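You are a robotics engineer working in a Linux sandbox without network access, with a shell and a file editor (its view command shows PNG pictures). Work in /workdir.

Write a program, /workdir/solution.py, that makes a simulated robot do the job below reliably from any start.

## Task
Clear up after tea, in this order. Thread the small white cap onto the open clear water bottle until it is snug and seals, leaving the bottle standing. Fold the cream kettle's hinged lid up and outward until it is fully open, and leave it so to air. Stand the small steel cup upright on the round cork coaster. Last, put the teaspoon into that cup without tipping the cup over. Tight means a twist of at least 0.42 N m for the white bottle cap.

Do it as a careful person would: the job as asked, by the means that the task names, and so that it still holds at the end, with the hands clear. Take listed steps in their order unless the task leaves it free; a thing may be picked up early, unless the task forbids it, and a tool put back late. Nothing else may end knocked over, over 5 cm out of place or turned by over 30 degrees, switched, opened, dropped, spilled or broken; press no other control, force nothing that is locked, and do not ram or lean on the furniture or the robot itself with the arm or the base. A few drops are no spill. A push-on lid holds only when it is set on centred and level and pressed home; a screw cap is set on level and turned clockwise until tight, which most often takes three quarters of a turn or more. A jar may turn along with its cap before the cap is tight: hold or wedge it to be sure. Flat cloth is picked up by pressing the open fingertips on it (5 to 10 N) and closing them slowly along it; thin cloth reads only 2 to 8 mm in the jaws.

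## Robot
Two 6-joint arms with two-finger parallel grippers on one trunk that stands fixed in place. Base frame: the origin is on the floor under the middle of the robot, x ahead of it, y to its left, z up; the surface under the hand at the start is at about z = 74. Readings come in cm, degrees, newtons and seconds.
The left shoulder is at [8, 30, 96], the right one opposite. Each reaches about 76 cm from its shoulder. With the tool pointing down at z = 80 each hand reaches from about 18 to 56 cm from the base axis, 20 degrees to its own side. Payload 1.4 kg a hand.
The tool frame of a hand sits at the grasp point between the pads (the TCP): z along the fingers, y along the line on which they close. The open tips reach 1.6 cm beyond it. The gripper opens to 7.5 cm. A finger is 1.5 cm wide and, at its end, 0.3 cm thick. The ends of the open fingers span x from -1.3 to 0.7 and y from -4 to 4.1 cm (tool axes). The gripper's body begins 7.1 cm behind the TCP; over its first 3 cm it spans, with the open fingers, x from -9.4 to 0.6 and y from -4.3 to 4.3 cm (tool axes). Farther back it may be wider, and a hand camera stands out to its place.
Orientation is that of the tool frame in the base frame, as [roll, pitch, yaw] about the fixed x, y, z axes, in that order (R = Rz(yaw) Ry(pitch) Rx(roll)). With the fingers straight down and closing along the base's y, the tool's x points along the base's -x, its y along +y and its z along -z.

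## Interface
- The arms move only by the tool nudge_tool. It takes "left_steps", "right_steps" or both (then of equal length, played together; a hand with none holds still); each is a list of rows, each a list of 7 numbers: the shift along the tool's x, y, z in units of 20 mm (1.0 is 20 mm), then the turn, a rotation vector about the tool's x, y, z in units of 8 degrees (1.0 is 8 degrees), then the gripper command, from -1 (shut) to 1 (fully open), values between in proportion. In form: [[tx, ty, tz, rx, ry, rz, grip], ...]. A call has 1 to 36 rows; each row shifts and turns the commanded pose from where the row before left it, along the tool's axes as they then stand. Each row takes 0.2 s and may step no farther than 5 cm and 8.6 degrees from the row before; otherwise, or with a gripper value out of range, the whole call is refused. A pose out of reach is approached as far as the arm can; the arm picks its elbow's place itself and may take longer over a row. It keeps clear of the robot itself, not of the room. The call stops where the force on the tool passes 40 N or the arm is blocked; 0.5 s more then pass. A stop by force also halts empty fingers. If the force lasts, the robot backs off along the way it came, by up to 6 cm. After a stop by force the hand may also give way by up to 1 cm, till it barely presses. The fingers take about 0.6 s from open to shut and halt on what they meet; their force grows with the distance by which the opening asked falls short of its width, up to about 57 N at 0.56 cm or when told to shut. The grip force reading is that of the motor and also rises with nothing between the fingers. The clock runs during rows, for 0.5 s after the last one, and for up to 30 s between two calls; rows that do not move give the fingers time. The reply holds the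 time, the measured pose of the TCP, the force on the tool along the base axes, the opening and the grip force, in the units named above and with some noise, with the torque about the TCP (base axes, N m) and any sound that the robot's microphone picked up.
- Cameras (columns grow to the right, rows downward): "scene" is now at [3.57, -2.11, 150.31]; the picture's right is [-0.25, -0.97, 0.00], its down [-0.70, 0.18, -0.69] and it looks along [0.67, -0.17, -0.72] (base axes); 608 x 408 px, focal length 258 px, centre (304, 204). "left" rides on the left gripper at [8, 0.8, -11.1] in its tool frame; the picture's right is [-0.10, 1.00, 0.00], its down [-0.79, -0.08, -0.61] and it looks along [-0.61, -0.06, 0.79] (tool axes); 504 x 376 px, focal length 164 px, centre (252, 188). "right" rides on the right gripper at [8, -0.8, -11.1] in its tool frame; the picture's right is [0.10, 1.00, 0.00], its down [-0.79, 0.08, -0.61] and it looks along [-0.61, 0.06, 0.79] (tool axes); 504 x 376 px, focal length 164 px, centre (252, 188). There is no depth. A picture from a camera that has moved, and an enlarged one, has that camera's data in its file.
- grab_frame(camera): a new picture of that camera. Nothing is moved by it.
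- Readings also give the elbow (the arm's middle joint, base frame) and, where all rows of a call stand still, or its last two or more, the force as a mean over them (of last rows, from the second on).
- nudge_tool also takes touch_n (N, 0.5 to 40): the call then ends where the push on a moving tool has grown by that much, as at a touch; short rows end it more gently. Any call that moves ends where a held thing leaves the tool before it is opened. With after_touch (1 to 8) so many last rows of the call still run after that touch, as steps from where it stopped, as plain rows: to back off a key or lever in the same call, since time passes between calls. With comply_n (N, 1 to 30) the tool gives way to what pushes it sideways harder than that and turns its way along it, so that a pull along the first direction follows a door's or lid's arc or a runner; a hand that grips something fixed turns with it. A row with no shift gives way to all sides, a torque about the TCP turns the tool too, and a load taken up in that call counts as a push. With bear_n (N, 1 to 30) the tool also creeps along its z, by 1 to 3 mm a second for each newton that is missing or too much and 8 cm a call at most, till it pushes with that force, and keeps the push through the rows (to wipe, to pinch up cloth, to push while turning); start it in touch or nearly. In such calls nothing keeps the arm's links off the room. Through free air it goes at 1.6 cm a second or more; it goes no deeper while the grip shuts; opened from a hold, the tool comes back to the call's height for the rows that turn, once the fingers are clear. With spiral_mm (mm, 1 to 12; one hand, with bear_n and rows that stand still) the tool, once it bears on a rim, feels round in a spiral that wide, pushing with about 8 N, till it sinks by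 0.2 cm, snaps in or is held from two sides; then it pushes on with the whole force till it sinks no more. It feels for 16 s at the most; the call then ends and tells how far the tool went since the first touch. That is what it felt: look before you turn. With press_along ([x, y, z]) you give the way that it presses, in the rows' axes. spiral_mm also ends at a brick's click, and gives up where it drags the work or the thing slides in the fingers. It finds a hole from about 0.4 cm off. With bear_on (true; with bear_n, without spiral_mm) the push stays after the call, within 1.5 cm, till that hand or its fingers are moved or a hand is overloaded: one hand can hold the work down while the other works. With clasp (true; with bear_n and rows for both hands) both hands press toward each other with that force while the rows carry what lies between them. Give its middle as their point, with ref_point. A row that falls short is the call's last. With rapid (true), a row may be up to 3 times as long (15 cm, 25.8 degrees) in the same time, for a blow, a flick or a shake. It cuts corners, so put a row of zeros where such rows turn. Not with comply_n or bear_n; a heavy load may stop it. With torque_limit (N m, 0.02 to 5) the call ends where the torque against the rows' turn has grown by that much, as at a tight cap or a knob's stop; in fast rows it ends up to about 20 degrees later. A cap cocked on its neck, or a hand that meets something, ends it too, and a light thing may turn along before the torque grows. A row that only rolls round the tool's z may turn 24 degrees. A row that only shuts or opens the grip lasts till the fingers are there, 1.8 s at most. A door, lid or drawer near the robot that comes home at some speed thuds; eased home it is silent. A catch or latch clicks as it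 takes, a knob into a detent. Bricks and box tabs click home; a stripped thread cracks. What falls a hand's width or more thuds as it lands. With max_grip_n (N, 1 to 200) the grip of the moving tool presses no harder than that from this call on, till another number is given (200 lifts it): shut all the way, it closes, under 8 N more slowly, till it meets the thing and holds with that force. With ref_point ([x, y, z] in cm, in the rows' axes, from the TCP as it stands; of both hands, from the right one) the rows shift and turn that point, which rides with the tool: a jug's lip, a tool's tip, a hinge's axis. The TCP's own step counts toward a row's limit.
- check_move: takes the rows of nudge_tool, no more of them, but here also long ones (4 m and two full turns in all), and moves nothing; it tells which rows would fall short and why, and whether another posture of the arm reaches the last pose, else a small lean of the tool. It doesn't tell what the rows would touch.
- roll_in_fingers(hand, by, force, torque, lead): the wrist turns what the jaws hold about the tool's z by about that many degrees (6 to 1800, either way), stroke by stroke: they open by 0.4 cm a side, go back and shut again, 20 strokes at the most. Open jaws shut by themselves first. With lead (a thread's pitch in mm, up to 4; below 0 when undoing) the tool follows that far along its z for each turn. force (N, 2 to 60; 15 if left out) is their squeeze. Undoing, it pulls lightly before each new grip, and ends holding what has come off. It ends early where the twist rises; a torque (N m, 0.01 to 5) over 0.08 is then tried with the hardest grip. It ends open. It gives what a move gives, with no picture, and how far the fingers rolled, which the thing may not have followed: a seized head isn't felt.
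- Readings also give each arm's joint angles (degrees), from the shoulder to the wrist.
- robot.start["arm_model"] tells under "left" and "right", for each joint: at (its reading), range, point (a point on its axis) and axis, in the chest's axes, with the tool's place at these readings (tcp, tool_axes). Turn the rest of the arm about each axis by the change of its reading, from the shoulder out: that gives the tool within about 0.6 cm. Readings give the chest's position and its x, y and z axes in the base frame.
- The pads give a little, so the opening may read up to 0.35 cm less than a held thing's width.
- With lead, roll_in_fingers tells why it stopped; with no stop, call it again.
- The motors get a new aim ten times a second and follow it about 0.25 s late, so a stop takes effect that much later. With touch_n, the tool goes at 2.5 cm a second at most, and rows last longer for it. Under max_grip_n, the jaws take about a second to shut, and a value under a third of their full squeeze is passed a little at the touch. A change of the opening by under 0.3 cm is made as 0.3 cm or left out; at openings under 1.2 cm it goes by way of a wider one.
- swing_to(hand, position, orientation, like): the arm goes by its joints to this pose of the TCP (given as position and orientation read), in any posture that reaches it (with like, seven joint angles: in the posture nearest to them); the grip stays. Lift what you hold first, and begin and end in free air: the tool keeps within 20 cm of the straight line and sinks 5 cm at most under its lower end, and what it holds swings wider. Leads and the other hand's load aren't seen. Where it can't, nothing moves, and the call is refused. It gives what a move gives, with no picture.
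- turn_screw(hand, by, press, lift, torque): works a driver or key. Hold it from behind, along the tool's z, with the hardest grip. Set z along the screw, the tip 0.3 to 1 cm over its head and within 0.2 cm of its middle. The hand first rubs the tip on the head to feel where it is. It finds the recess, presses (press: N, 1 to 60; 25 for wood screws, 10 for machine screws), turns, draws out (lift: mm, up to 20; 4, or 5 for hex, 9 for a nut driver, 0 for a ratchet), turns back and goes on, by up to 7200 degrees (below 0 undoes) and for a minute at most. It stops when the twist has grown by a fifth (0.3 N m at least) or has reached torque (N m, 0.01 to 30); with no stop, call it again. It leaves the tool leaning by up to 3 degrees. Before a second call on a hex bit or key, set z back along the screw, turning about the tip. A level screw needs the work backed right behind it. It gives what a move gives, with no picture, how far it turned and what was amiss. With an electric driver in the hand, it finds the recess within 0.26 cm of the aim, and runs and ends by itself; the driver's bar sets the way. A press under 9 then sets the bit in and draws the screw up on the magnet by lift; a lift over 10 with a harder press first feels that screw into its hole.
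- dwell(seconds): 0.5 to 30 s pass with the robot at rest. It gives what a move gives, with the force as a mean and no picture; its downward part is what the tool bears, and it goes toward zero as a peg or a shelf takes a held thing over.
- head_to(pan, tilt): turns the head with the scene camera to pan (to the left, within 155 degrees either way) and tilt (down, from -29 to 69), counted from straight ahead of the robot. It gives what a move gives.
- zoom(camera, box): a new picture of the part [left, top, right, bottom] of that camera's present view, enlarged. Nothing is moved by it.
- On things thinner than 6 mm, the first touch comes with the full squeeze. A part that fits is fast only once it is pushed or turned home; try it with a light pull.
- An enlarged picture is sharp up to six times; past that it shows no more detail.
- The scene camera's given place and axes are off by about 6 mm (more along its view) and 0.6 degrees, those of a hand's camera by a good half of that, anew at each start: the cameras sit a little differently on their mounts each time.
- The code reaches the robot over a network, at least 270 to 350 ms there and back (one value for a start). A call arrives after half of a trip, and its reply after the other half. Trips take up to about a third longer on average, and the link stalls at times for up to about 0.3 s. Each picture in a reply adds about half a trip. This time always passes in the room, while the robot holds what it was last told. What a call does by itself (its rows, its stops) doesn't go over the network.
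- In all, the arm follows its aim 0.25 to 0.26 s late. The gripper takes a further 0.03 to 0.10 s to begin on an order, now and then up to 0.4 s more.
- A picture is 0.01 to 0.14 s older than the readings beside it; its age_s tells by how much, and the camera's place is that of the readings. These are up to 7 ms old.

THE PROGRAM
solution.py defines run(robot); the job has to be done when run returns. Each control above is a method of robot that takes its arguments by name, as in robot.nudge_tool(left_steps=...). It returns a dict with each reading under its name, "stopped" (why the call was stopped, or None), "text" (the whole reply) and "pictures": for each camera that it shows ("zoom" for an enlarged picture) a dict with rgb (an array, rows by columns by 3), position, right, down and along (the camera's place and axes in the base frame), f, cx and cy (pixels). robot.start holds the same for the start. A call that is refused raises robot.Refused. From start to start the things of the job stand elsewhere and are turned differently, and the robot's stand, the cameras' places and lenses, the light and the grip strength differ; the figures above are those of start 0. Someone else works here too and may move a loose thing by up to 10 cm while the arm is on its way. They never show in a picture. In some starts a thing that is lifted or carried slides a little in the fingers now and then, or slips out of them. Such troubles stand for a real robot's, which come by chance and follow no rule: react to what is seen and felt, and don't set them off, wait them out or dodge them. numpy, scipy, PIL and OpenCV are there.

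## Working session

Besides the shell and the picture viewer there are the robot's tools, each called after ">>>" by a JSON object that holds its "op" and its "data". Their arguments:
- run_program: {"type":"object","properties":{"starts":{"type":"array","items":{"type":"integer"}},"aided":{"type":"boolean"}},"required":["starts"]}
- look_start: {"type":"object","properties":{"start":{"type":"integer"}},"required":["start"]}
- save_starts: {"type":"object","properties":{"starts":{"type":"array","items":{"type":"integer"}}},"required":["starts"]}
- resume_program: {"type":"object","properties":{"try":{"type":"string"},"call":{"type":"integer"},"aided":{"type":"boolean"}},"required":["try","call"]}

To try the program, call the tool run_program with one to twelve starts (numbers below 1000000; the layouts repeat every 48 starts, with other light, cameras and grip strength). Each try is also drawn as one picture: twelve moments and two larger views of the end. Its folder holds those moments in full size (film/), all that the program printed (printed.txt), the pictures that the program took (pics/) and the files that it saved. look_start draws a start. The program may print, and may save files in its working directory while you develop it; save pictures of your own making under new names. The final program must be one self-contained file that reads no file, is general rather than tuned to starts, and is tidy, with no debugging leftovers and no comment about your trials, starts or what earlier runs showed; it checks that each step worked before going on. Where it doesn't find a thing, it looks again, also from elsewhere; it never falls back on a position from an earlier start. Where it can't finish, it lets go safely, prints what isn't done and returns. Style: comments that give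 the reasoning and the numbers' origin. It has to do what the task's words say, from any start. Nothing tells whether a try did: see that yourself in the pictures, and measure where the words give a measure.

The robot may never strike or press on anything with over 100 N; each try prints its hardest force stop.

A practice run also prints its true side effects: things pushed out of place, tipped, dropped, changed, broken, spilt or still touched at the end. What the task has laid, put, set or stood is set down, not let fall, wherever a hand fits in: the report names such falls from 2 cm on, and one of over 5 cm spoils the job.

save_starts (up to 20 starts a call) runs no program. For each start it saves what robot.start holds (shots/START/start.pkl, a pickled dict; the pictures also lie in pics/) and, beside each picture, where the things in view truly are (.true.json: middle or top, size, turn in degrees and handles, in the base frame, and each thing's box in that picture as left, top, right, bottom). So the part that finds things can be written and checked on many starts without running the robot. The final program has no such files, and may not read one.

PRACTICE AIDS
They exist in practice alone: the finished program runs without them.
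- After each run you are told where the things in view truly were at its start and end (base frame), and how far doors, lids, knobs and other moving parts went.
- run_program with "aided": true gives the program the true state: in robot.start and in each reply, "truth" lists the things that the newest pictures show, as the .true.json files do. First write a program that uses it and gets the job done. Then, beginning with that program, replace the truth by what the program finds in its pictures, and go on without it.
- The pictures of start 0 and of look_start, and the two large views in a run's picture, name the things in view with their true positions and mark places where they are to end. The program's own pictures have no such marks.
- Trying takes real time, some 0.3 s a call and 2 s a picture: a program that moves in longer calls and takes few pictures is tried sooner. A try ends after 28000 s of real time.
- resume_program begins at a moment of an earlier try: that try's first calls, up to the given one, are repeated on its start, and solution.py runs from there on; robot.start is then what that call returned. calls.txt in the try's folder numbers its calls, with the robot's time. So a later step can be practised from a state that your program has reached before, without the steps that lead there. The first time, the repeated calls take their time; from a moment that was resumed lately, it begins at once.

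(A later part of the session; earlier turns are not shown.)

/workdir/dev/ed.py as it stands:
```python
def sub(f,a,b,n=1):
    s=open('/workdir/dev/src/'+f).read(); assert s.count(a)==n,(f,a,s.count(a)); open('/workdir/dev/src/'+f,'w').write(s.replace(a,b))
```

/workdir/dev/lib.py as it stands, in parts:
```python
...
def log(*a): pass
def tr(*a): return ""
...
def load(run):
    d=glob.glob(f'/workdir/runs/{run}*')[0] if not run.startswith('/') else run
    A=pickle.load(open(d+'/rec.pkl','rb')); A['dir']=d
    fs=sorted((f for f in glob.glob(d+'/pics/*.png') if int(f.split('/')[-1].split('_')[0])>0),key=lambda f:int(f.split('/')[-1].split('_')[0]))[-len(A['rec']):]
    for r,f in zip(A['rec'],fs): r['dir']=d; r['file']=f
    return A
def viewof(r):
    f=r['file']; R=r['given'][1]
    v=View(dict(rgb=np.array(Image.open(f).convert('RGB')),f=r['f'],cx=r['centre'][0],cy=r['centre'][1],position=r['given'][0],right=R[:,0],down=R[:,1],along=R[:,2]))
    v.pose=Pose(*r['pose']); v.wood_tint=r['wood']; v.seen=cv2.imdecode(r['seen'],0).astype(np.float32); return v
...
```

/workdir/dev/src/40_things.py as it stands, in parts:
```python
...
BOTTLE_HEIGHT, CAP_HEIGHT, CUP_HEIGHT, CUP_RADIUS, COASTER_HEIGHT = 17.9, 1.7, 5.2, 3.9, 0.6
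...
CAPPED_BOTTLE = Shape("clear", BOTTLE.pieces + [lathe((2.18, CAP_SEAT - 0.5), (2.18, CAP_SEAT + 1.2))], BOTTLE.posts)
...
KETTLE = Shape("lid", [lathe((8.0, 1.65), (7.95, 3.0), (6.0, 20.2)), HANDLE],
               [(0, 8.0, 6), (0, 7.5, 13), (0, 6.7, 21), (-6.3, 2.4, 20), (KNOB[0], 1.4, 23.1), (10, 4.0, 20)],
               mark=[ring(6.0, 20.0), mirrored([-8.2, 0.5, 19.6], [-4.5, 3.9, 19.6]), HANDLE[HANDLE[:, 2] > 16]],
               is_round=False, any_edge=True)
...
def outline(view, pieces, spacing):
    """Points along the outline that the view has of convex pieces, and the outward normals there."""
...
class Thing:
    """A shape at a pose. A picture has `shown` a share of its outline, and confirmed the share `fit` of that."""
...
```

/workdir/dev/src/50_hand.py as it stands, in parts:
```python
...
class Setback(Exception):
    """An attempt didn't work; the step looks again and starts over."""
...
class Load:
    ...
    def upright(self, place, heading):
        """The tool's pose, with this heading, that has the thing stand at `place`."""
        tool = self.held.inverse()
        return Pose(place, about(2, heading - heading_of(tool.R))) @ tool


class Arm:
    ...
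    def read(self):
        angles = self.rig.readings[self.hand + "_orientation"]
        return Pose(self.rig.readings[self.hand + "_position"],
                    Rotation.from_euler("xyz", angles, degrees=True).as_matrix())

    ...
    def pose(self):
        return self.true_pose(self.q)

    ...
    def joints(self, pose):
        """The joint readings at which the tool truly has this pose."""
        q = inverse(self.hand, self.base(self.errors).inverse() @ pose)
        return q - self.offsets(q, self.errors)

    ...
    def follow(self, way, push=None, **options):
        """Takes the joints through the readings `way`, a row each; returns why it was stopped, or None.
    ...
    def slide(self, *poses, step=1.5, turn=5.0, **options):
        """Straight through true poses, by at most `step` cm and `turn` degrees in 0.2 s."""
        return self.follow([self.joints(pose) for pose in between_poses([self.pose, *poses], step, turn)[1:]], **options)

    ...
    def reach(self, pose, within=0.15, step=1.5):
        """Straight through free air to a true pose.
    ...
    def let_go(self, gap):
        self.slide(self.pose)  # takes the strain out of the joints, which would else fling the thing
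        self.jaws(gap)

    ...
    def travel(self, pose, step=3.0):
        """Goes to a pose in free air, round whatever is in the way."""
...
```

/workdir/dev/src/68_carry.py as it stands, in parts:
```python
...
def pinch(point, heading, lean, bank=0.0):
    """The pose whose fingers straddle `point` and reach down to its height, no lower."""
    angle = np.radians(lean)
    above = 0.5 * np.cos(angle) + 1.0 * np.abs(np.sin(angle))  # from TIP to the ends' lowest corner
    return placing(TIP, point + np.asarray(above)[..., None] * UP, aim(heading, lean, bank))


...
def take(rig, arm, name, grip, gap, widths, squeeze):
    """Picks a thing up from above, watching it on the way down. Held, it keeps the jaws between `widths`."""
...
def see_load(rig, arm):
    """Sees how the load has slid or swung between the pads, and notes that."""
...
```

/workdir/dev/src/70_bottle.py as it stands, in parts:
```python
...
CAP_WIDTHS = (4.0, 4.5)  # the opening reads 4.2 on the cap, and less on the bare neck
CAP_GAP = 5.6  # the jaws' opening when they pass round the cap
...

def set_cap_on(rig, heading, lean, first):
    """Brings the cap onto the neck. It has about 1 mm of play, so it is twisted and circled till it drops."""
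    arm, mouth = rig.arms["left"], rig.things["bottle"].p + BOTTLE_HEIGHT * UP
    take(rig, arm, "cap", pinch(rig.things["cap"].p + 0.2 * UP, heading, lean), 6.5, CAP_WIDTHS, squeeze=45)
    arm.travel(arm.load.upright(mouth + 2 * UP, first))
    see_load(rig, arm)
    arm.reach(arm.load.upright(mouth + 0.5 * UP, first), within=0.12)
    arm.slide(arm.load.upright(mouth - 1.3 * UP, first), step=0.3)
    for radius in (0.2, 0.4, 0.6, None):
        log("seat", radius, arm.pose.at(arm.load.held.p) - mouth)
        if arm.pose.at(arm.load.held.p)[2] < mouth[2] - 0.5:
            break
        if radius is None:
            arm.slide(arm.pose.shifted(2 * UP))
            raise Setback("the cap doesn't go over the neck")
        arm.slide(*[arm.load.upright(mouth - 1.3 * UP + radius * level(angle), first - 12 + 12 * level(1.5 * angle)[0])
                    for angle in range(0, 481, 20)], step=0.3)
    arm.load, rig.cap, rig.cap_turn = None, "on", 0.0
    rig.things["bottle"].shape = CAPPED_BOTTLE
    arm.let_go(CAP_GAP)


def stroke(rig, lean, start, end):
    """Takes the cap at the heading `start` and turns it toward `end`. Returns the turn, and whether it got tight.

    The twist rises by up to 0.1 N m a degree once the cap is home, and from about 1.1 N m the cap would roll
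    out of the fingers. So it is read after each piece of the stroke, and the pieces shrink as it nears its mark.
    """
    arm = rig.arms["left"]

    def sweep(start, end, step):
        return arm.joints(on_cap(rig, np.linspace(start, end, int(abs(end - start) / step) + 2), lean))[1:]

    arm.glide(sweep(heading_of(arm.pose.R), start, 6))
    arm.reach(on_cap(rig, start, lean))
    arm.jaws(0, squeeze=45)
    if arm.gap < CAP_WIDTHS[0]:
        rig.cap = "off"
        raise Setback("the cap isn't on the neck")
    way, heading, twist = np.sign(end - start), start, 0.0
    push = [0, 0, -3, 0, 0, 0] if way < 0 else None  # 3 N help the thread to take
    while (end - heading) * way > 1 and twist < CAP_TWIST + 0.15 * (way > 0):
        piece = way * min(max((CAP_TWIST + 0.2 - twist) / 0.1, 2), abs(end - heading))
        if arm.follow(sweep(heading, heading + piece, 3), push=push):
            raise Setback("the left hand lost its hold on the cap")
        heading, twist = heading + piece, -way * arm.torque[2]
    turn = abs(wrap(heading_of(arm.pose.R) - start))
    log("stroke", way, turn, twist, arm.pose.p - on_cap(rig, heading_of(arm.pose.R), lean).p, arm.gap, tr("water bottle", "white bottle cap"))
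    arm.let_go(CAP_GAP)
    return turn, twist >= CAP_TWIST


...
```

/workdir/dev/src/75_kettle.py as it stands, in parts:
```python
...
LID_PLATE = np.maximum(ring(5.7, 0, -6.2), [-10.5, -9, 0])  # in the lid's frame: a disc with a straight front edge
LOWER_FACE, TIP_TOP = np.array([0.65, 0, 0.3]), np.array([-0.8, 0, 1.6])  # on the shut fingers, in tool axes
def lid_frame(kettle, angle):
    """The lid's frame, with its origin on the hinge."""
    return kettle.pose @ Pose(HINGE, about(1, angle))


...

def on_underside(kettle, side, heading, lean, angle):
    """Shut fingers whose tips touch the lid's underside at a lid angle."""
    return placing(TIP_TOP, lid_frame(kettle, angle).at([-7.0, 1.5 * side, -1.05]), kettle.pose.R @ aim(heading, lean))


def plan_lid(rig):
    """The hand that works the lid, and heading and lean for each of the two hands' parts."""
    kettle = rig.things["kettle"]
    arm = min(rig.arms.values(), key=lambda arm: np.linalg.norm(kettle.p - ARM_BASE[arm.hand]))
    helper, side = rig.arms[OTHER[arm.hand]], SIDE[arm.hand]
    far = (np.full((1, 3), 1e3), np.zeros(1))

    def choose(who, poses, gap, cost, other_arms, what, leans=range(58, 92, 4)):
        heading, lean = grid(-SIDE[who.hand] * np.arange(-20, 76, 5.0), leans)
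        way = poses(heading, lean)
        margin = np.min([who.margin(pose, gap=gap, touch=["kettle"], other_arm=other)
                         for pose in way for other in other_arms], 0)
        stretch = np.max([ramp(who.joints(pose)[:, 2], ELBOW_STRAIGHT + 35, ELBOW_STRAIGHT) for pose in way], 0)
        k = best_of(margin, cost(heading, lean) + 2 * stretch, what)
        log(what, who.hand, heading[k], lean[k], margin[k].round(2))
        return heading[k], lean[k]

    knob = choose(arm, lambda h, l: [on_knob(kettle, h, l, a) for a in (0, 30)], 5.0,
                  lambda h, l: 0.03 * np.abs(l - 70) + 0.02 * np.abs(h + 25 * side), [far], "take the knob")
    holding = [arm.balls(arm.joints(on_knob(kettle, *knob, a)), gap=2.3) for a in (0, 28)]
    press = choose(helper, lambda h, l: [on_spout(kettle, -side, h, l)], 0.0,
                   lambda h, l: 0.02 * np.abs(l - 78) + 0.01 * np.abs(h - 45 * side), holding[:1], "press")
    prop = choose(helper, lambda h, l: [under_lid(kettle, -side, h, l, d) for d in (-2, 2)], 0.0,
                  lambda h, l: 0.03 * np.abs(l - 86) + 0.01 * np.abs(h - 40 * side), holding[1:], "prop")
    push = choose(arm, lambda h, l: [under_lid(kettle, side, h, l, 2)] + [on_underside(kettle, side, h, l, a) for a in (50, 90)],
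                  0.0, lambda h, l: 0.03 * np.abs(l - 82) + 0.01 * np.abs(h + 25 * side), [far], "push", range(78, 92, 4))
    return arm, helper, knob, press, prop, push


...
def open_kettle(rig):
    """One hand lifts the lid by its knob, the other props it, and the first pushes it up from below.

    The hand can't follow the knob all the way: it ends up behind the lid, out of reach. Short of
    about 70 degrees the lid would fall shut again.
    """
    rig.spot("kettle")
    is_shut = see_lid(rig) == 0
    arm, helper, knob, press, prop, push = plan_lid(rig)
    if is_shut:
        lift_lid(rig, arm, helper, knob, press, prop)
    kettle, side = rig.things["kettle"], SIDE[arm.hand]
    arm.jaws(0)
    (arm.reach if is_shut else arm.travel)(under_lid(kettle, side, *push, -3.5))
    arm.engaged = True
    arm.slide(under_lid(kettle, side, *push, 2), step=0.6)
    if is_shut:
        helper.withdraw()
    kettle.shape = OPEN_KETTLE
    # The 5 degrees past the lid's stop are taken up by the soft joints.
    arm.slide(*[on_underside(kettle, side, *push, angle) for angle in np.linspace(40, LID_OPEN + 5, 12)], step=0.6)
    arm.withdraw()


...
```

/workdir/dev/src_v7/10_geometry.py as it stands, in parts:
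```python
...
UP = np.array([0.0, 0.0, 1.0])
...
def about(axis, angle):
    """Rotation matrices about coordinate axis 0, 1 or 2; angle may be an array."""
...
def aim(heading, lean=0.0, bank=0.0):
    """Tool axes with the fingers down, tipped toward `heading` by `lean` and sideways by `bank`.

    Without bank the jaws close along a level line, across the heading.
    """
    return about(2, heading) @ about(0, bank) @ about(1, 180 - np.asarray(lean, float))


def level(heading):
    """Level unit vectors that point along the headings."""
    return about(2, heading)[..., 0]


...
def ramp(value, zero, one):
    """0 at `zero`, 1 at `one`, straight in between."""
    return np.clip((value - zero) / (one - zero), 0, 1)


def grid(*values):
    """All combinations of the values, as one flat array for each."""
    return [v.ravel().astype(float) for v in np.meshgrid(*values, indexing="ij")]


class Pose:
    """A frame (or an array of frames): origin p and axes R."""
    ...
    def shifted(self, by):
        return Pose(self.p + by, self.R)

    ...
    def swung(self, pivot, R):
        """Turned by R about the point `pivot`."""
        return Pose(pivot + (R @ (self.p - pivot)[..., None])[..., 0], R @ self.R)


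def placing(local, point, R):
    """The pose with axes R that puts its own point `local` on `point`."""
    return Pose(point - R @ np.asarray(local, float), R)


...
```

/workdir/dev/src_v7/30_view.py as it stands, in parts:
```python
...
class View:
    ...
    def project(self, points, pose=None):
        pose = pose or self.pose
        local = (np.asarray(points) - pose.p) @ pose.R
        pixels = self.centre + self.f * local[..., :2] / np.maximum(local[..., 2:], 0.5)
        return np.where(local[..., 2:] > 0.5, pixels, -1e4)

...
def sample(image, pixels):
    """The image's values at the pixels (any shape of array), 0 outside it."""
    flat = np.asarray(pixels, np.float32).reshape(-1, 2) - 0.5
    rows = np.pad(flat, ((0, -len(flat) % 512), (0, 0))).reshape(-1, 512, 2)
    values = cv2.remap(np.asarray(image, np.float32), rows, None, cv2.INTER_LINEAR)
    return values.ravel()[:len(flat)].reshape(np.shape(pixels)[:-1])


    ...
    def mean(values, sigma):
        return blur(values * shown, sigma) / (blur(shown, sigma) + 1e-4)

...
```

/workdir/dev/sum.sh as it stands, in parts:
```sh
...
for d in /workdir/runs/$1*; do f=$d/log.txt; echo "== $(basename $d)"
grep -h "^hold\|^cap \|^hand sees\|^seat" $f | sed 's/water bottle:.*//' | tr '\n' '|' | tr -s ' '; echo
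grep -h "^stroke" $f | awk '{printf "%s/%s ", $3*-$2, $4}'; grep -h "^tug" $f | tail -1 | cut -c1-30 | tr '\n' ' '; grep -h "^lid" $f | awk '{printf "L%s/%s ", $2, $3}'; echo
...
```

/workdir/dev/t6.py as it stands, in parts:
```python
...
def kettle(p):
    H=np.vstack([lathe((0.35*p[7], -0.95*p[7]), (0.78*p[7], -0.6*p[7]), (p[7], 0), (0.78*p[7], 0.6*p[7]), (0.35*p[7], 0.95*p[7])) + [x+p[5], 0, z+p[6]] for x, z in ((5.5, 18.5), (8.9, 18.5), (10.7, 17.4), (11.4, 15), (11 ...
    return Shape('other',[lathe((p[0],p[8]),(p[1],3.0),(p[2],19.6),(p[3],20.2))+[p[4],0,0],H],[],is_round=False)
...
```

```bash
cd /workdir; for d in runs/035_*; do echo "== $d"; grep "^TRIAL\|^   ring\|^SETBACK" $d/log.txt | tr -s ' ' | sed 's/water bottle://' | cut -c1-110; done
```

```text
== runs/035_start18
TRIAL A 0 0 0 [ 0.21 -0.29 -0.89] [54.4, 11.1, 82.9] y-65.0 t0
 ring 0 [-0.02 -0.13 0.1 ] [ 0.16 -0.03 -0.88]
TRIAL B 0 0 0 [ 0.16 -0.03 -0.88] [54.4, 11.1, 83.0] y-65.0 t0
 ring 0 [-0.08 -0.03 0. ] [ 0.29 0.02 -0.25]
 ring 0.25 [-0.29 -0.18 -1.04] [-0. -0.15 -1. ]
TRIAL C 0 0 1 [-0. -0.15 -1. ] [54.4, 11.2, 83.0] y-65.0 t1
TRIAL A 0.35 0 9 [ 1.36 0.14 -0.04] [54.5, 11.1, 83.0] y-65.0 t0
 ring 0 [ 0.2 -0.08 -0.05] [ 0.47 -0.09 -0.12]
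 ring 0.25 [ 0.06 0.42 -0.14] [ 0.3 0.16 -0.11]
 ring 0.5 [-0.11 0.6 -0.14] [ 0.26 0.26 -0.11]
 ring 0.75 [-0.09 0.78 -0.14] [ 0.35 0.3 -0.12]
TRIAL B 0.35 0 9 [ 0.7 0.3 -0.12] [54.5, 11.1, 83.0] y-65.0 t0
 ring 0 [-0.01 0.18 -0.01] [ 0.08 0.09 -0.21]
 ring 0.25 [-1.19 -0.6 -1.11] [-1.08 -0.63 -1.09]
TRIAL C 0.35 0 1 [-0.73 -0.63 -1.09] [53.5, 11.1, 83.0] y-49.0 t2
TRIAL A 0.35 90 9 [1.15 0.22 0.11] [53.6, 11.3, 83.0] y-50.0 t1
 ring 0 [0.16 0.06 0.1 ] [0.38 0.14 0.07]
 ring 0.25 [ 0.41 -0.03 0.04] [ 0.55 -0.03 0.05]
 ring 0.5 [0.18 0.32 0.07] [0.32 0.16 0.05]
 ring 0.75 [0.01 0.6 0.06] [0.33 0.18 0.04]
TRIAL B 0.35 90 9 [0.33 0.53 0.04] [53.7, 11.3, 83.0] y-50.0 t1
 ring 0 [-0.1 -0.35 0.05] [ 0.56 -0.05 0.02]
 ring 0.25 [ 0.14 0.1 -0.07] [ 0.46 -0. -0.02]
 ring 0.5 [-0.13 0.44 -0.05] [ 0.35 0.2 -0.04]
 ring 0.75 [-0.27 0.66 -0.07] [ 0.26 0.21 -0.03]
TRIAL C 0.35 90 9 [ 0.26 0.56 -0.03] [53.7, 11.3, 83.0] y-51.0 t1
TRIAL A 0.35 180 9 [ 0.2 0.47 -0. ] [53.7, 11.3, 83.0] y-51.0 t1
 ring 0 [ 0.07 -0.05 0.07] [ 0.18 -0.05 -0.1 ]
 ring 0.25 [-0.54 0.11 -0.86] [-0.37 -0.07 -1.05]
TRIAL B 0.35 180 1 [-0.72 -0.07 -1.05] [53.7, 11.4, 83.0] y-51.0 t0
 ring 0 [ 0.04 -0.21 0.07] [ 0.61 -0.05 -0.14]
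 ring 0.25 [ 0.06 0.31 -0.15] [ 0.41 0.22 -0.13]
 ring 0.5 [-0.89 -0.32 -1.05] [-0.76 -0.33 -1.05]
TRIAL C 0.35 180 2 [-1.11 -0.33 -1.05] [53.3, 11.4, 83.0] y-48.0 t1
TRIAL A 0.35 270 9 [ 1.03 -0.25 0.09] [53.4, 11.6, 83.0] y-49.0 t1
 ring 0 [ 0.26 -0.13 0.03] [ 0.52 -0.07 0.03]
 ring 0.25 [ 0.15 0.07 -0.04] [ 0.53 -0.15 -0.03]
 ring 0.5 [0.23 0.33 0. ] [ 0.48 0.07 -0.03]
 ring 0.75 [-0.25 0.64 -0.01] [ 0.4 0.09 -0.02]
TRIAL B 0.35 270 9 [ 0.4 -0.26 -0.02] [53.5, 11.6, 83.0] y-50.0 t1
 ring 0 [ 0.05 -0.06 0.16] [ 0.41 -0.13 -0.04]
 ring 0.25 [-0.21 0.49 -0.1 ] [ 0.23 0.28 -0.11]
 ring 0.5 [-0.01 0.51 -0.1 ] [ 0.26 0.27 -0.12]
 ring 0.75 [-0.18 0.67 -0.13] [ 0.4 0.29 -0.11]
TRIAL C 0.35 270 9 [ 0.4 -0.06 -0.11] [53.5, 11.6, 83.0] y-50.0 t0
== runs/035_start19
TRIAL A 0 0 1 [ 0.21 0.17 -0.93] [50.2, 8.8, 83.0] y1.0 t0
 ring 0 [-0.12 0.02 0.05] [-0.06 0.03 -0.02]
 ring 0.25 [-0.39 0.42 -0.78] [-0.34 0.39 -0.94]
TRIAL B 0 0 1 [-0.34 0.39 -0.94] [49.6, 9.2, 83.0] y4.0 t1
 ring 0 [ 0.04 -0.02 0.2 ] [ 0.06 -0.04 0.19]
 ring 0.25 [-0.18 0.34 0.03] [-0.15 0.3 0.06]
 ring 0.5 [-0.21 0.4 0.06] [-0.15 0.31 0.06]
 ring 0.75 [0.22 0.22 0.08] [0.25 0.12 0.09]
TRIAL C 0 0 9 [0.25 0.12 0.09] [49.6, 9.3, 83.0] y4.0 t0
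TRIAL A 0.35 0 9 [ 1.57 -0.42 0.18] [49.6, 9.3, 83.0] y4.0 t0
 ring 0 [-0.09 0.01 0.05] [-0.07 0.01 0.06]
 ring 0.25 [ 0.34 -0.03 -0.03] [ 0.38 -0.07 -0.02]
 ring 0.5 [0.44 0.51 0.03] [ 0.43 0.39 -0.03]
 ring 0.75 [0.36 0.79 0.07] [ 0.28 0.48 -0.04]
TRIAL B 0.35 0 9 [ 0.63 0.48 -0.04] [49.6, 9.3, 83.0] y4.0 t0
 ring 0 [-0.06 -0.02 0. ] [0.01 0.06 0.02]
 ring 0.25 [-0.13 0.45 -0.09] [-0.09 0.37 -0.02]
 ring 0.5 [ 0.27 0.19 -0.05] [ 0.33 0.1 -0.03]
 ring 0.75 [0.42 0.32 0.03] [ 0.39 0.16 -0.02]
TRIAL C 0.35 0 9 [ 0.74 0.16 -0.02] [49.7, 9.3, 83.0] y3.0 t0
TRIAL A 0.35 90 2 [-0.14 0.7 -0.95] [49.8, 9.2, 83.0] y3.0 t0
 ring 0 [0.13 0.08 0.06] [0.12 0.01 0.05]
 ring 0.25 [-0.32 0.31 -0.85] [-0.27 0.19 -0.81]
TRIAL B 0.35 90 1 [-0.27 0.54 -0.81] [49.7, 9.2, 83.0] y6.0 t1
 ring 0 [0.2 0.03 0.31] [ 0.13 -0.22 0.28]
 ring 0.25 [-1.12 0.11 -0.75] [-1.1 0.14 -0.71]
TRIAL C 0.35 90 1 [-1.1 0.49 -0.71] [49.7, 9.5, 83.0] y8.0 t1
TRIAL A 0.35 180 9 [-0.03 0.23 0.31] [49.7, 9.6, 83.0] y8.0 t0
 ring 0 [ 0.02 -0.02 0.22] [ 0.05 -0.08 0.13]
 ring 0.25 [0.12 0.18 0.17] [0.13 0.12 0.13]
 ring 0.5 [-0.02 0.35 0.15] [0.02 0.24 0.09]
 ring 0.75 [0.13 0.58 0.18] [0.2 0.23 0.17]
TRIAL B 0.35 180 9 [-0.15 0.23 0.17] [49.8, 9.6, 83.0] y8.0 t0
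 ring 0 [-0.05 0.16 0.21] [-0.11 -0.04 0.21]
 ring 0.25 [-0.03 0.07 0.17] [-0.02 -0.06 0.14]
 ring 0.5 [-0.1 0.31 0.12] [-0.07 0.13 0.13]
 ring 0.75 [-0.15 0.3 0.16] [-0.08 0.22 0.16]
TRIAL C 0.35 180 9 [-0.43 0.22 0.16] [49.8, 9.6, 83.0] y7.0 t0
TRIAL A 0.35 270 9 [ 0.35 -0.3 0.23] [49.8, 9.6, 83.0] y7.0 t0
 ring 0 [ 0.01 -0.04 0.2 ] [ 0.05 -0.02 0.18]
 ring 0.25 [-0.01 0.19 0.13] [0.01 0.13 0.13]
 ring 0.5 [0.08 0.28 0.15] [0.09 0.2 0.1 ]
 ring 0.75 [0.18 0.54 0.22] [0.17 0.38 0.13]
TRIAL B 0.35 270 9 [0.17 0.03 0.13] [49.8, 9.5, 83.0] y7.0 t0
 ring 0 [-0.09 0.01 0.13] [0.17 0.04 0.14]
 ring 0.25 [0.08 0.13 0.05] [0.12 0.03 0.1 ]
 ring 0.5 [0.2 0.29 0.05] [0.24 0.15 0.07]
 ring 0.75 [0.21 0.33 0.08] [0.44 0.06 0.11]
TRIAL C 0.35 270 9 [ 0.44 -0.29 0.11] [49.8, 9.5, 83.0] y7.0 t0
== runs/035_start7
TRIAL A 0 0 1 [-0.14 0.31 -1. ] [47.5, 19.6, 83.0] y152.0 t2
 ring 0 [ 0.16 0.03 -0.04] [ 0.13 -0.04 -0.1 ]
 ring 0.25 [-0.36 0.22 -0.62] [-0.01 0.06 -1.02]
TRIAL B 0 0 1 [-0.01 0.06 -1.02] [47.6, 19.4, 83.0] y152.0 t1
 ring 0 [0.15 0.04 0.26] [ 0.25 -0.09 -0.05]
 ring 0.25 [-0.14 0.06 -0.71] [ 0.11 -0.14 -0.83]
TRIAL C 0 0 1 [ 0.11 -0.14 -0.83] [47.6, 19.2, 83.0] y150.0 t1
TRIAL A 0.35 0 9 [0.86 0.1 0.03] [47.6, 19.3, 83.0] y150.0 t1
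 ring 0 [0.23 0.02 0.12] [ 0.36 -0.2 0.03]
 ring 0.25 [-0.28 0.1 -0.04] [-0.23 0.06 -0.08]
 ring 0.5 [-0.44 0.15 -0.85] [-0.37 0.02 -0.96]
TRIAL B 0.35 0 2 [-0.02 0.02 -0.96] [47.6, 19.3, 83.0] y150.0 t1
 ring 0 [0.01 0.03 0.01] [ 0.04 -0.03 -0.07]
 ring 0.25 [-0.83 0.56 -0.93] [-0.88 0.45 -0.91]
TRIAL C 0.35 0 1 [-0.53 0.45 -0.91] [47.2, 19.8, 83.1] y151.0 t3
TRIAL A 0.35 90 9 [0.8 0.56 0.22] [47.2, 19.8, 83.0] y150.0 t2
 ring 0 [ 0.04 -0.16 0.09] [ 0.09 -0.05 0.07]
 ring 0.25 [0.16 0.29 0.07] [0.19 0.21 0.07]
 ring 0.5 [0.37 0.22 0.14] [0.36 0.08 0.01]
 ring 0.75 [0.79 0.01 0.16] [ 0.78 -0.23 0.01]
TRIAL B 0.35 90 9 [0.78 0.12 0.01] [47.1, 19.8, 83.0] y150.0 t1
 ring 0 [ 0.01 -0. 0.02] [-0.01 -0.15 -0.04]
 ring 0.25 [-0.26 0.16 -0.03] [-0.2 0.05 -0.03]
 ring 0.5 [ 0.5 -0.03 0.07] [ 0.58 -0.13 -0.02]
 ring 0.75 [ 0.68 -0.05 0.08] [ 0.68 -0.21 0.01]
TRIAL C 0.35 90 9 [0.68 0.14 0.01] [47.1, 19.8, 83.0] y150.0 t1
TRIAL A 0.35 180 9 [ 0.54 -0.1 0.11] [47.1, 19.7, 83.0] y150.0 t1
 ring 0 [ 0.16 -0.03 0.02] [ 0.17 -0.06 -0.01]
 ring 0.25 [0.12 0.16 0.04] [ 0.15 0.11 -0. ]
 ring 0.5 [0.44 0.07 0.05] [ 0.45 -0.02 -0.04]
 ring 0.75 [0.42 0.11 0.1 ] [ 0.35 -0.12 -0. ]
TRIAL B 0.35 180 9 [ 0. -0.12 -0. ] [47.2, 19.7, 83.0] y150.0 t1
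 ring 0 [-0.05 -0.25 0.02] [ 0.08 -0.12 -0.05]
 ring 0.25 [-0.17 0.08 -0.09] [-0.12 0.06 -0.09]
 ring 0.5 [-0.3 0.66 -0.95] [-0.17 0.48 -0.93]
TRIAL C 0.35 180 2 [-0.52 0.48 -0.93] [47.1, 19.9, 83.0] y143.0 t2
TRIAL A 0.35 270 9 [ 0.48 -0.19 0.03] [47.1, 19.9, 83.0] y143.0 t1
 ring 0 [-0.04 -0.06 -0.09] [-0.02 0.02 -0.11]
 ring 0.25 [ 0.07 0.19 -0.06] [ 0.11 0.05 -0.09]
 ring 0.5 [ 0.28 0.27 -0.01] [ 0.26 0.2 -0.05]
 ring 0.75 [ 0.04 0.42 -0.01] [ 0.07 0.28 -0.07]
TRIAL B 0.35 270 9 [ 0.07 -0.07 -0.07] [47.1, 19.9, 83.0] y143.0 t1
 ring 0 [-0.06 -0.05 0.02] [-0.02 -0.04 -0.05]
 ring 0.25 [-0.18 0.26 -0.12] [-0.15 0.2 -0.1 ]
 ring 0.5 [-0.08 0.3 -0.06] [-0.05 0.24 -0.15]
 ring 0.75 [-0.07 0.37 -0. ] [ 0.06 0.23 -0.09]
TRIAL C 0.35 270 9 [ 0.06 -0.12 -0.09] [47.1, 19.9, 83.0] y143.0 t1
```

```bash
cd /workdir && cp -r dev/src dev/src_v8 && python3 - <<'EOF'
exec(open('dev/ed.py').read())
s=open('dev/src/70_bottle.py').read()
a=s.index('def set_cap_on('); b=s.index('def stroke(')
new='''def feel_onto_neck(arm, mouth, heading):
    """Sets the cap on the neck's mouth, and circles and twists it there under 2 N. True if it drops over the neck."""
    def over(height, angle=0.0):
        aside = 0.25 * ramp(angle, 0, 90) * level(angle)
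        return arm.load.upright(mouth + aside + height * UP, heading + 12 * (level(1.5 * angle)[0] - 1))

    def has_dropped():
        return arm.pose.at(arm.load.held.p)[2] < mouth[2] - 0.5

    arm.reach(over(0.5), within=0.12)
    arm.slide(over(-0.2), step=0.3)
    for start in range(0, 480, 120):
        arm.follow([arm.joints(over(-0.2, start + angle)) for angle in range(15, 121, 15)], push=[0, 0, -2, 0, 0, 0])
        log("  ring", start, arm.pose.at(arm.load.held.p) - mouth)
        if has_dropped():
            break
    arm.slide(over(-1.3), step=0.3)
    log("seat", start, arm.pose.at(arm.load.held.p) - mouth)
    return has_dropped()


def set_cap_on(rig, heading, lean, first):
    """Brings the cap onto the neck. It has about 1 mm of play, less than the sight's error, so it has to be felt on.

    In circles wider than a few millimetres it only sticks to the rim; so it is lifted and tried a little aside.
    """
    arm, mouth = rig.arms["left"], rig.things["bottle"].p + BOTTLE_HEIGHT * UP
    take(rig, arm, "cap", pinch(rig.things["cap"].p + 0.2 * UP, heading, lean), 6.5, CAP_WIDTHS, squeeze=45)
    arm.travel(arm.load.upright(mouth + 2 * UP, first))
    see_load(rig, arm)
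    places = [mouth, *(mouth + 0.45 * level([180, 60, 300, 120, 240, 0]))]
    if not any(feel_onto_neck(arm, place, first) for place in places):
        arm.slide(arm.pose.shifted(2 * UP))
        raise Setback("the cap doesn't go over the neck")
    arm.load, rig.cap, rig.cap_turn = None, "on", 0.0
    rig.things["bottle"].shape = CAPPED_BOTTLE
    arm.let_go(CAP_GAP)


'''
open('dev/src/70_bottle.py','w').write(s[:a]+new+s[b:])
# kettle: push on the lid's middle line
sub('75_kettle.py','''def on_underside(kettle, side, heading, lean, angle):
    """Shut fingers whose tips touch the lid's underside at a lid angle."""
    return placing(TIP_TOP, lid_frame(kettle, angle).at([-7.0, 1.5 * side, -1.05]), kettle.pose.R @ aim(heading, lean))''',
'''def on_underside(kettle, heading, lean, angle):
    """Shut fingers whose tips touch the lid's underside at a lid angle: on its middle line, or the kettle would swivel."""
    return placing(TIP_TOP, lid_frame(kettle, angle).at([-7.0, 0, -1.05]), kettle.pose.R @ aim(heading, lean))''')
sub('75_kettle.py','on_underside(kettle, side, h, l, a)','on_underside(kettle, h, l, a)')
sub('75_kettle.py','on_underside(kettle, side, *push, angle)','on_underside(kettle, *push, angle)')
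EOF
cat > dev/x41.py <<'EOF'

# ---- experiment: seating statistics
def set_cap_on(rig, heading, lean, first):
    arm, mouth = rig.arms["left"], rig.things["bottle"].p + BOTTLE_HEIGHT * UP
    take(rig, arm, "cap", pinch(rig.things["cap"].p + 0.2 * UP, heading, lean), 6.5, CAP_WIDTHS, squeeze=45)
    arm.travel(arm.load.upright(mouth + 2 * UP, first))
    see_load(rig, arm)
    for r, a in ((0, 0), (0, 0), (0.3, 0), (0.3, 90), (0.3, 180), (0.3, 270), (0.55, 30), (0.55, 150), (0.55, 270)):
        m = mouth + r * level(a)
        n = next((k for k, p in enumerate([m, *(m + 0.45 * level([180, 60, 300, 120, 240, 0]))]) if feel_onto_neck(arm, p, first)), 9)
        if n < 9:
            arm.slide(arm.load.upright(mouth - 1.0 * UP, first), step=0.3); arm.slide(arm.pose)
            at = arm.pose.at(arm.load.held.p) - mouth
            mouth = mouth + at * [1, 1, 0]
        arm.slide(arm.load.upright(mouth + 2 * UP, first), step=0.4)
        see_load(rig, arm)
        log('TRIAL', r, a, n, mouth, tr('water bottle'))
    raise SystemExit
_run2 = run
def run(robot):
    try: _run2(robot)
    except SystemExit: pass
EOF
dev/build.sh dev/x41.py
cat > dev/t40.py <<'EOF'
exec(open('/workdir/dev/lib.py').read())
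# lid score with a wider yaw search, on recorded pictures
for d in sorted(glob.glob('/workdir/runs/03[124]_*')):
    A=load(d); last=None; out=[]
    for r in A['rec']:
        if r.get('name')=='kettle' and r['fit']>0.6: last=r['thing']
        if 'see_lid' in r['by'] and r['by'][0]=='close_up' and r['by'][1]=='see_lid':
            k=Thing(KETTLE,Pose(*last)); v=viewof(r)
            res=[]
            for T in (range(-6,7,2),range(-21,22,3)):
                angles,turns=grid(range(62,92,2),T); sc=[]
                for an,tu in zip(angles,turns):
                    lid=lid_frame(k,an).swung(k.p,about(2,tu))
                    p,n=outline(v,[lid.at(LID_PLATE)],0.3)
                    i,o=(sample(v.tint[...,2],v.project(p+w*n)) for w in (-0.3,0.3))
                    sc.append(ramp(o-i,0,0.6).mean())
                j=np.argmax(sc); res.append(f'{angles[j]:.0f}/{turns[j]:.0f}/{sc[j]:.2f}')
            out.append('>'.join(res))
    print(d[-11:],out[0],'|',' '.join(out[2:4]),r['truth']['kettle']['yaw'])
EOF
python3 dev/t40.py
```

```text
1820 solution.py
/031_start0 76/-6/0.16>78/-21/0.33 | 82/-2/0.91>82/-3/0.90 82/-2/0.91>82/-3/0.90 -2.0
/031_start1 86/-6/0.24>88/-21/0.31 | 82/-4/0.81>82/-6/0.80 82/-4/0.81>82/-6/0.79 -5.0
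/031_start2 86/-6/0.17>88/-18/0.32 | 84/-2/0.90>80/-3/0.82 84/-2/0.90>80/-3/0.84 -1.0
/031_start6 74/2/0.26>78/-21/0.37 | 84/-2/0.86>86/-3/0.84 84/-2/0.86>86/-3/0.84 -3.0
/031_start7 76/-6/0.26>78/-21/0.38 | 82/2/0.92>82/0/0.82 82/2/0.92>82/0/0.81 1.0
/031_start8 88/-4/0.17>64/-12/0.16 | 80/-2/0.91>80/-3/0.90 80/-2/0.92>80/-3/0.91 -3.0
032_start10 84/4/0.20>86/-18/0.32 | 82/-2/0.84>80/0/0.78 80/-2/0.82>80/0/0.80 -1.0
032_start13 62/-6/0.21>62/-21/0.29 | 82/-2/0.90>82/0/0.77 82/-2/0.90>80/0/0.77 -2.0
032_start14 88/-6/0.19>88/-18/0.30 | 82/6/0.90>82/6/0.90 82/6/0.90>82/6/0.90 5.0
032_start15 78/-6/0.24>80/-21/0.38 | 74/-6/0.27>74/-21/0.39 74/-6/0.27>74/-21/0.39 -4.0
032_start16 80/-6/0.21>80/-6/0.21 | 84/6/0.74>82/9/0.91 84/6/0.74>82/9/0.91 10.0
/032_start9 62/2/0.21>62/0/0.21 | 82/-2/0.91>82/-3/0.87 84/-2/0.91>82/-3/0.87 -2.0
034_start15 78/-6/0.23>80/-21/0.39 | 84/6/0.44>84/12/0.87 84/6/0.45>84/12/0.89 13.0
034_start17 62/-2/0.22>70/-9/0.21 | 86/6/0.55>82/12/0.88 86/6/0.55>82/12/0.88 12.0
034_start18 62/-6/0.25>62/-21/0.44 | 82/0/0.91>82/0/0.91 82/0/0.91>82/0/0.91 -1.0
034_start19 68/-6/0.23>70/-21/0.37 | 82/-2/0.91>82/-3/0.89 82/-2/0.91>82/-3/0.89 -2.0
034_start20 70/6/0.15>62/18/0.17 | 82/-2/0.87>82/0/0.87 82/-2/0.89>82/0/0.86 0.0
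034_start21 76/6/0.24>78/21/0.28 | 84/0/0.89>84/0/0.89 84/0/0.89>84/0/0.89 47.0
```

>>> {"op": "run_program", "data": {"starts": [18,19,7], "aided": true}}

```text
start 18: the program ran to its end; ended at 538 s after 329 calls; force stops 0; side effects: water bottle is still touched; water bottle/cap is still touched; picture: runs/036_start18/film.png
truly, at the start (base frame, cm): water bottle middle [54.4, 11.1, 82.9], turned -65.0 degrees; kettle lid middle [72.6, -9.9, 93.9], turned to -0.0 degrees (shut 0.0, open 82.0); steel cup middle [57.0, -30.0, 76.6], turned -120.0 degrees; coaster middle [54.2, -13.9, 74.3], turned 81.0 degrees; teaspoon middle [37.7, -5.7, 74.7], turned 166.0 degrees; white bottle cap middle [62.3, 16.0, 74.8], turned -180.0 degrees; battery middle [60.5, -56.0, 74.5], turned 90.0 degrees; wipe pack lid middle [74.5, 36.5, 79.0], turned to -0.0 degrees (shut 0.0, open 150.0); wet wipe pack middle [74.5, 36.5, 76.6], turned 112.0 degrees; battery middle [63.0, -56.0, 74.5], turned -100.0 degrees; kettle middle [75.4, -10.0, 83.8], turned 0.0 degrees; kettle switch middle [77.8, -19.7, 76.2], turned to -0.0 degrees (shut 0.0, open 14.0); used battery box middle [58.0, -65.5, 76.2], turned -180.0 degrees; drying cloth middle [77.9, -42.2, 74.1], its own corners [[88.5, -26.3, 74.2], [62.9, -31.3, 74.5], [67.7, -57.2, 74.1], [93.2, -52.1, 74.3]], 100% lying open
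truly, at the end (base frame, cm): water bottle middle [53.8, 11.7, 83.0], turned -49.0 degrees; kettle lid middle [72.6, -9.9, 93.9], turned to -0.0 degrees (shut 0.0, open 82.0); steel cup middle [57.0, -30.0, 76.6], turned -120.0 degrees; coaster middle [54.2, -13.9, 74.3], turned 81.0 degrees; teaspoon middle [37.7, -5.7, 74.7], turned 166.0 degrees; white bottle cap middle [52.5, 10.9, 93.9], turned -82.0 degrees; kettle middle [75.4, -10.0, 83.8], turned 0.0 degrees; wipe pack lid middle [74.5, 36.5, 79.0], turned to -0.0 degrees (shut 0.0, open 150.0); wet wipe pack middle [74.5, 36.5, 76.6], turned 112.0 degrees; steel flask middle [92.0, 17.9, 84.6], turned 60.0 degrees
truly, parts that move: kettle lid turns from 0 (shut) to 82 (open) degrees: -0 at the start, -0 to -0 on the way, -0 at the end; wipe pack lid turns from 0 (shut) to 150 (open) degrees: -0 at the start, -0 to -0 on the way, -0 at the end; kettle switch turns from 0 (shut) to 14 (open) degrees: -0 at the start, -0 to -0 on the way, -0 at the end

start 19: the program ran to its end; ended at 310 s after 194 calls; force stops 0; side effects: water bottle is still touched; water bottle/cap is still touched; picture: runs/036_start19/film.png
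truly, at the start (base frame, cm): water bottle middle [50.1, 8.7, 82.9], turned -3.0 degrees; kettle lid middle [69.9, -9.9, 93.9], turned to -0.0 degrees (shut 0.0, open 82.0); steel cup middle [50.6, -29.4, 76.6], turned 163.0 degrees; coaster middle [54.4, -10.0, 74.3], turned 105.0 degrees; teaspoon middle [39.5, -9.9, 74.7], turned -146.0 degrees; white bottle cap middle [59.6, 16.0, 74.8], turned -180.0 degrees; battery middle [60.5, -56.0, 74.5], turned 90.0 degrees; wipe pack lid middle [74.5, 36.5, 79.0], turned to -0.0 degrees (shut 0.0, open 150.0); wet wipe pack middle [74.5, 36.5, 76.6], turned 112.0 degrees; battery middle [63.0, -56.0, 74.5], turned -100.0 degrees; kettle middle [72.7, -10.0, 83.8], turned 0.0 degrees; kettle switch middle [75.1, -19.7, 76.2], turned to -0.0 degrees (shut 0.0, open 14.0); used battery box middle [58.0, -65.5, 76.2], turned -180.0 degrees; drying cloth middle [77.9, -42.2, 74.1], its own corners [[88.5, -26.3, 74.2], [62.9, -31.3, 74.5], [67.7, -57.2, 74.1], [93.2, -52.1, 74.3]], 100% lying open
truly, at the end (base frame, cm): water bottle middle [49.0, 8.7, 83.1], turned 9.0 degrees; kettle lid middle [69.9, -9.9, 93.9], turned to -0.0 degrees (shut 0.0, open 82.0); coaster middle [54.4, -10.0, 74.3], turned 105.0 degrees; teaspoon middle [39.5, -9.9, 74.7], turned -146.0 degrees; white bottle cap middle [48.8, 8.2, 94.9], turned -162.0 degrees; kettle middle [72.7, -10.0, 83.8], turned 0.0 degrees; wipe pack lid middle [74.5, 36.5, 79.0], turned to -0.0 degrees (shut 0.0, open 150.0); wet wipe pack middle [74.5, 36.5, 76.6], turned 112.0 degrees; steel flask middle [92.0, 17.9, 84.6], turned 60.0 degrees
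truly, parts that move: kettle lid turns from 0 (shut) to 82 (open) degrees: -0 at the start, -0 to -0 on the way, -0 at the end; wipe pack lid turns from 0 (shut) to 150 (open) degrees: -0 at the start, -0 to -0 on the way, -0 at the end; kettle switch turns from 0 (shut) to 14 (open) degrees: -0 at the start, -0 to -0 on the way, -0 at the end

start 7: the program ran to its end; ended at 444 s after 279 calls; force stops 1, the hardest at 40 N; side effects: water bottle is still touched; water bottle/cap is still touched; picture: runs/036_start7/film.png
truly, at the start (base frame, cm): water bottle middle [47.9, 19.0, 82.9], turned 147.0 degrees; kettle lid middle [69.5, -4.9, 93.9], turned to -0.0 degrees (shut 0.0, open 82.0); steel cup middle [57.3, -26.0, 76.6], turned 154.0 degrees; coaster middle [54.8, -2.4, 74.3], turned 3.0 degrees; teaspoon middle [30.5, -10.5, 74.7], turned -151.0 degrees; white bottle cap middle [59.2, 21.0, 74.8], turned -180.0 degrees; battery middle [60.5, -51.0, 74.5], turned 90.0 degrees; used battery box middle [58.0, -60.5, 76.2], turned -180.0 degrees; wipe pack lid middle [74.5, 41.5, 79.0], turned to -0.0 degrees (shut 0.0, open 150.0); wet wipe pack middle [74.5, 41.5, 76.6], turned 112.0 degrees; kettle switch middle [74.7, -14.7, 76.2], turned to -0.0 degrees (shut 0.0, open 14.0); kettle middle [72.3, -5.0, 83.8], turned 0.0 degrees; drying cloth middle [77.9, -37.2, 74.1], its own corners [[88.5, -21.3, 74.2], [62.9, -26.3, 74.5], [67.7, -52.2, 74.1], [93.2, -47.1, 74.3]], 100% lying open
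truly, at the end (base frame, cm): water bottle middle [46.7, 19.8, 83.0], turned 172.0 degrees; kettle lid middle [69.5, -4.9, 93.9], turned to -0.0 degrees (shut 0.0, open 82.0); steel cup middle [57.3, -26.0, 76.6], turned 154.0 degrees; coaster middle [54.8, -2.4, 74.3], turned 3.0 degrees; teaspoon middle [30.5, -10.5, 74.7], turned -151.0 degrees; white bottle cap middle [46.9, 19.8, 94.8], turned -127.0 degrees; kettle middle [72.3, -5.0, 83.8], turned 0.0 degrees; wipe pack lid middle [74.5, 41.5, 79.0], turned to -0.0 degrees (shut 0.0, open 150.0); wet wipe pack middle [74.5, 41.5, 76.6], turned 112.0 degrees
truly, parts that move: kettle lid turns from 0 (shut) to 82 (open) degrees: -0 at the start, -0 to -0 on the way, -0 at the end; wipe pack lid turns from 0 (shut) to 150 (open) degrees: -0 at the start, -0 to -0 on the way, -0 at the end; kettle switch turns from 0 (shut) to 14 (open) degrees: -0 at the start, -0 to -0 on the way, -0 at the end
```

```bash
cd /workdir && for d in runs/036_*; do echo "== $d"; grep "^TRIAL\|^SETBACK" $d/log.txt | tr -s ' ' | sed 's/water bottle://' | cut -c1-110; done; n=$(grep -n "stops so far: 1" runs/036_start7/log.txt | head -1 | cut -d: -f1); sed -n "$((n-14)),$((n+12))p" runs/036_start7/log.txt | cut -c1-330
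```

```text
== runs/036_start18
TRIAL 0 0 0 [54.19 11.99 91.9 ] [54.3, 11.3, 83.0] y-66.0 t0
TRIAL 0 0 0 [53.96 11.94 91.9 ] [54.2, 11.3, 83.0] y-63.0 t0
TRIAL 0.3 0 1 [53.87 11.87 91.9 ] [54.1, 11.3, 83.0] y-63.0 t0
TRIAL 0.3 90 0 [53.67 11.72 91.9 ] [53.9, 11.4, 83.0] y-61.0 t0
TRIAL 0.3 180 0 [53.07 11.2 91.9 ] [53.3, 11.3, 83.0] y-50.0 t1
TRIAL 0.3 270 9 [53.07 11.2 91.9 ] [53.6, 11.5, 83.0] y-51.0 t1
TRIAL 0.55 30 1 [52.56 11.15 91.9 ] [53.2, 11.5, 83.0] y-49.0 t2
TRIAL 0.55 150 0 [51.92 11.1 91.9 ] [53.0, 11.8, 83.1] y-45.0 t3
TRIAL 0.55 270 9 [51.92 11.1 91.9 ] [53.8, 11.7, 83.0] y-49.0 t1
== runs/036_start19
TRIAL 0 0 0 [50.02 9.2 91.9 ] [49.7, 8.8, 83.0] y5.0 t1
TRIAL 0 0 0 [49.83 9.31 91.9 ] [49.5, 8.8, 83.0] y4.0 t1
TRIAL 0.3 0 0 [49.86 9.31 91.9 ] [49.6, 8.8, 83.0] y3.0 t0
TRIAL 0.3 90 0 [49.85 9.29 91.9 ] [49.5, 8.9, 83.0] y3.0 t0
TRIAL 0.3 180 0 [49.86 9.42 91.9 ] [49.5, 9.0, 83.0] y3.0 t0
TRIAL 0.3 270 0 [48.9 9.29 91.9 ] [49.1, 9.0, 83.1] y9.0 t3
TRIAL 0.55 30 0 [48.69 9.23 91.9 ] [49.1, 8.8, 83.0] y10.0 t1
TRIAL 0.55 150 3 [49.4 9.11 91.9 ] [49.1, 8.8, 83.0] y8.0 t2
TRIAL 0.55 270 0 [49.32 8.93 91.9 ] [49.0, 8.7, 83.1] y9.0 t3
== runs/036_start7
TRIAL 0 0 2 [47.74 19.39 91.9 ] [48.0, 19.4, 82.9] y149.0 t0
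TRIAL 0 0 0 [47.41 19.41 91.9 ] [47.6, 19.4, 83.0] y153.0 t1
TRIAL 0.3 0 0 [46.76 19.95 91.9 ] [47.0, 19.7, 83.0] y169.0 t1
TRIAL 0.3 90 3 [46.72 20.03 91.9 ] [47.0, 19.6, 83.0] y168.0 t0
TRIAL 0.3 180 0 [46.78 20.02 91.9 ] [47.0, 19.6, 83.0] y169.0 t0
TRIAL 0.3 270 0 [46.79 19.95 91.9 ] [47.0, 19.5, 83.0] y168.0 t0
TRIAL 0.55 30 0 [46.68 19.83 91.9 ] [47.0, 19.5, 83.0] y169.0 t0
TRIAL 0.55 150 3 [46.69 20.08 91.9 ] [46.8, 19.7, 83.0] y170.0 t1
TRIAL 0.55 270 0 [46.62 19.99 91.9 ] [46.7, 19.8, 83.0] y172.0 t0
  #260 417.9 l n=2 [46.07 19.85 92.83] F [-6.7, 3.2, -2.6] T [-0.1, -0.26, -0.98] g 4.16 40.2  
  #261 418.9 l n=1 [46.15 19.79 92.84] F [-6.4, 1.3, -2.3] T [-0.03, -0.13, -0.25] g 4.16 40.5  
  #262 421.3 l n=8 [46.21 19.93 95.9 ] F [-0.7, -0.4, -2.1] T [0.01, -0.03, -0.05] g 4.16 39.8  
in hand cap 4.16 [np.float64(0.89), np.float64(0.89)] 0.62 [ 0.05  0.   -0.04 -0.    0.    0.  ] [46.69 20.24 94.05] white bottle cap:[46.9, 19.9, 94.8] y-128.0 t0
TRIAL 0.55 150 3 [46.69 20.08 91.9 ] water bottle:[46.8, 19.7, 83.0] y170.0 t1
  #264 423.1 l n=2 [46.5  19.27 94.66] F [2.5, 0.0, 2.4] T [0.0, 0.07, -0.07] g 4.16 39.6  
  #265 424.1 l n=1 [46.02 19.18 94.31] F [-1.3, 1.3, 0.8] T [-0.03, 0.0, -0.04] g 4.16 39.7  
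  #266 425.1 l n=1 [46.05 19.23 94.2 ] F [-0.6, -0.3, -0.4] T [0.06, 0.01, -0.01] g 4.16 39.8  
  #267 426.3 l n=1 [46.31 19.21 94.22] F [-7.5, 2.7, -3.0] T [-0.04, -0.03, -0.02] g 4.16 39.6  
  #268 427.8 l n=3 [46.27 19.28 93.81] F [3.7, -2.0, 5.1] T [0.08, 0.14, -0.01] g 4.16 39.5  
  #269 430.2 l n=8 [45.76 19.64 93.81] F [4.9, -2.1, 4.6] T [0.08, 0.05, 0.09] g 4.16 39.5  
  ring 0 [-0.38  0.2   0.05]
  #270 432.7 l n=8 [46.07 19.21 93.09] F [3.1, 0.4, 0.8] T [-0.04, 0.0, -0.05] g 4.16 40.1  
  ring 120 [-0.17 -0.01 -0.67]
  #271 434.0 l n=3 [46.24 19.52 92.85] F [-3.1, 0.2, -1.1] T [-0.08, 0.07, 0.03] g 4.16 40.6  stops so far: 1, the hardest at 40 N|stopped in row 2 (right hand): the force on the tool passed its limit at 40 N (the readings are from after the stop); the commanded pose is now the measured one
  #273 436.4 l n=0 [46.24 19.5  92.85] F [1.0, 0.3, 0.8] T [0.0, -0.01, 0.03] g 4.16 39.7 {'hand': 'left', 'position': [46.75, 19.15, 93.01], 'orientation': [179.8, 17.3, -154.1], 'like': [15.7, 29.1, 0.0, 78.4, 59.6, 101.5, 40.3]} stops so far: 1, the hardest at 40 N
  #275 438.8 r n=0 [46.   18.59 86.24] F [-0.6, 0.1, 0.1] T [-0.01, 0.03, -0.01] g 6.42 37.2 {'hand': 'right', 'position': [45.77, 19.54, 87.76], 'orientation': [36.8, 85.8, 77.3], 'like': [54.9, 56.6, 0.0, 99.0, -69.1, 104.5, 1.7]} stops so far: 1, the hardest at 40 N
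seat 120 [ 0.02  0.29 -0.9 ]
  #276 440.0 l n=2 [46.15 19.69 92.88] F [4.3, -1.9, 1.3] T [0.26, -0.01, 0.07] g 4.16 39.9  stops so far: 1, the hardest at 40 N
  #277 441.1 l n=1 [46.14 19.69 92.87] F [4.5, -3.5, 2.7] T [0.19, 0.0, 0.07] g 4.16 40.4  stops so far: 1, the hardest at 40 N
  #278 443.5 l n=8 [46.13 19.77 95.79] F [-1.2, 0.1, -1.4] T [-0.01, -0.06, 0.02] g 4.16 39.8  stops so far: 1, the hardest at 40 N
in hand cap 4.16 [np.float64(0.88), np.float64(0.91)] 0.61 [-0.01  0.01  0.    0.    0.    0.  ] [46.6  20.09 93.93] white bottle cap:[46.9, 19.8, 94.8] y-127.0 t1
TRIAL 0.55 270 0 [46.62 19.99 91.9 ] water bottle:[46.7, 19.8, 83.0] y172.0 t0
```

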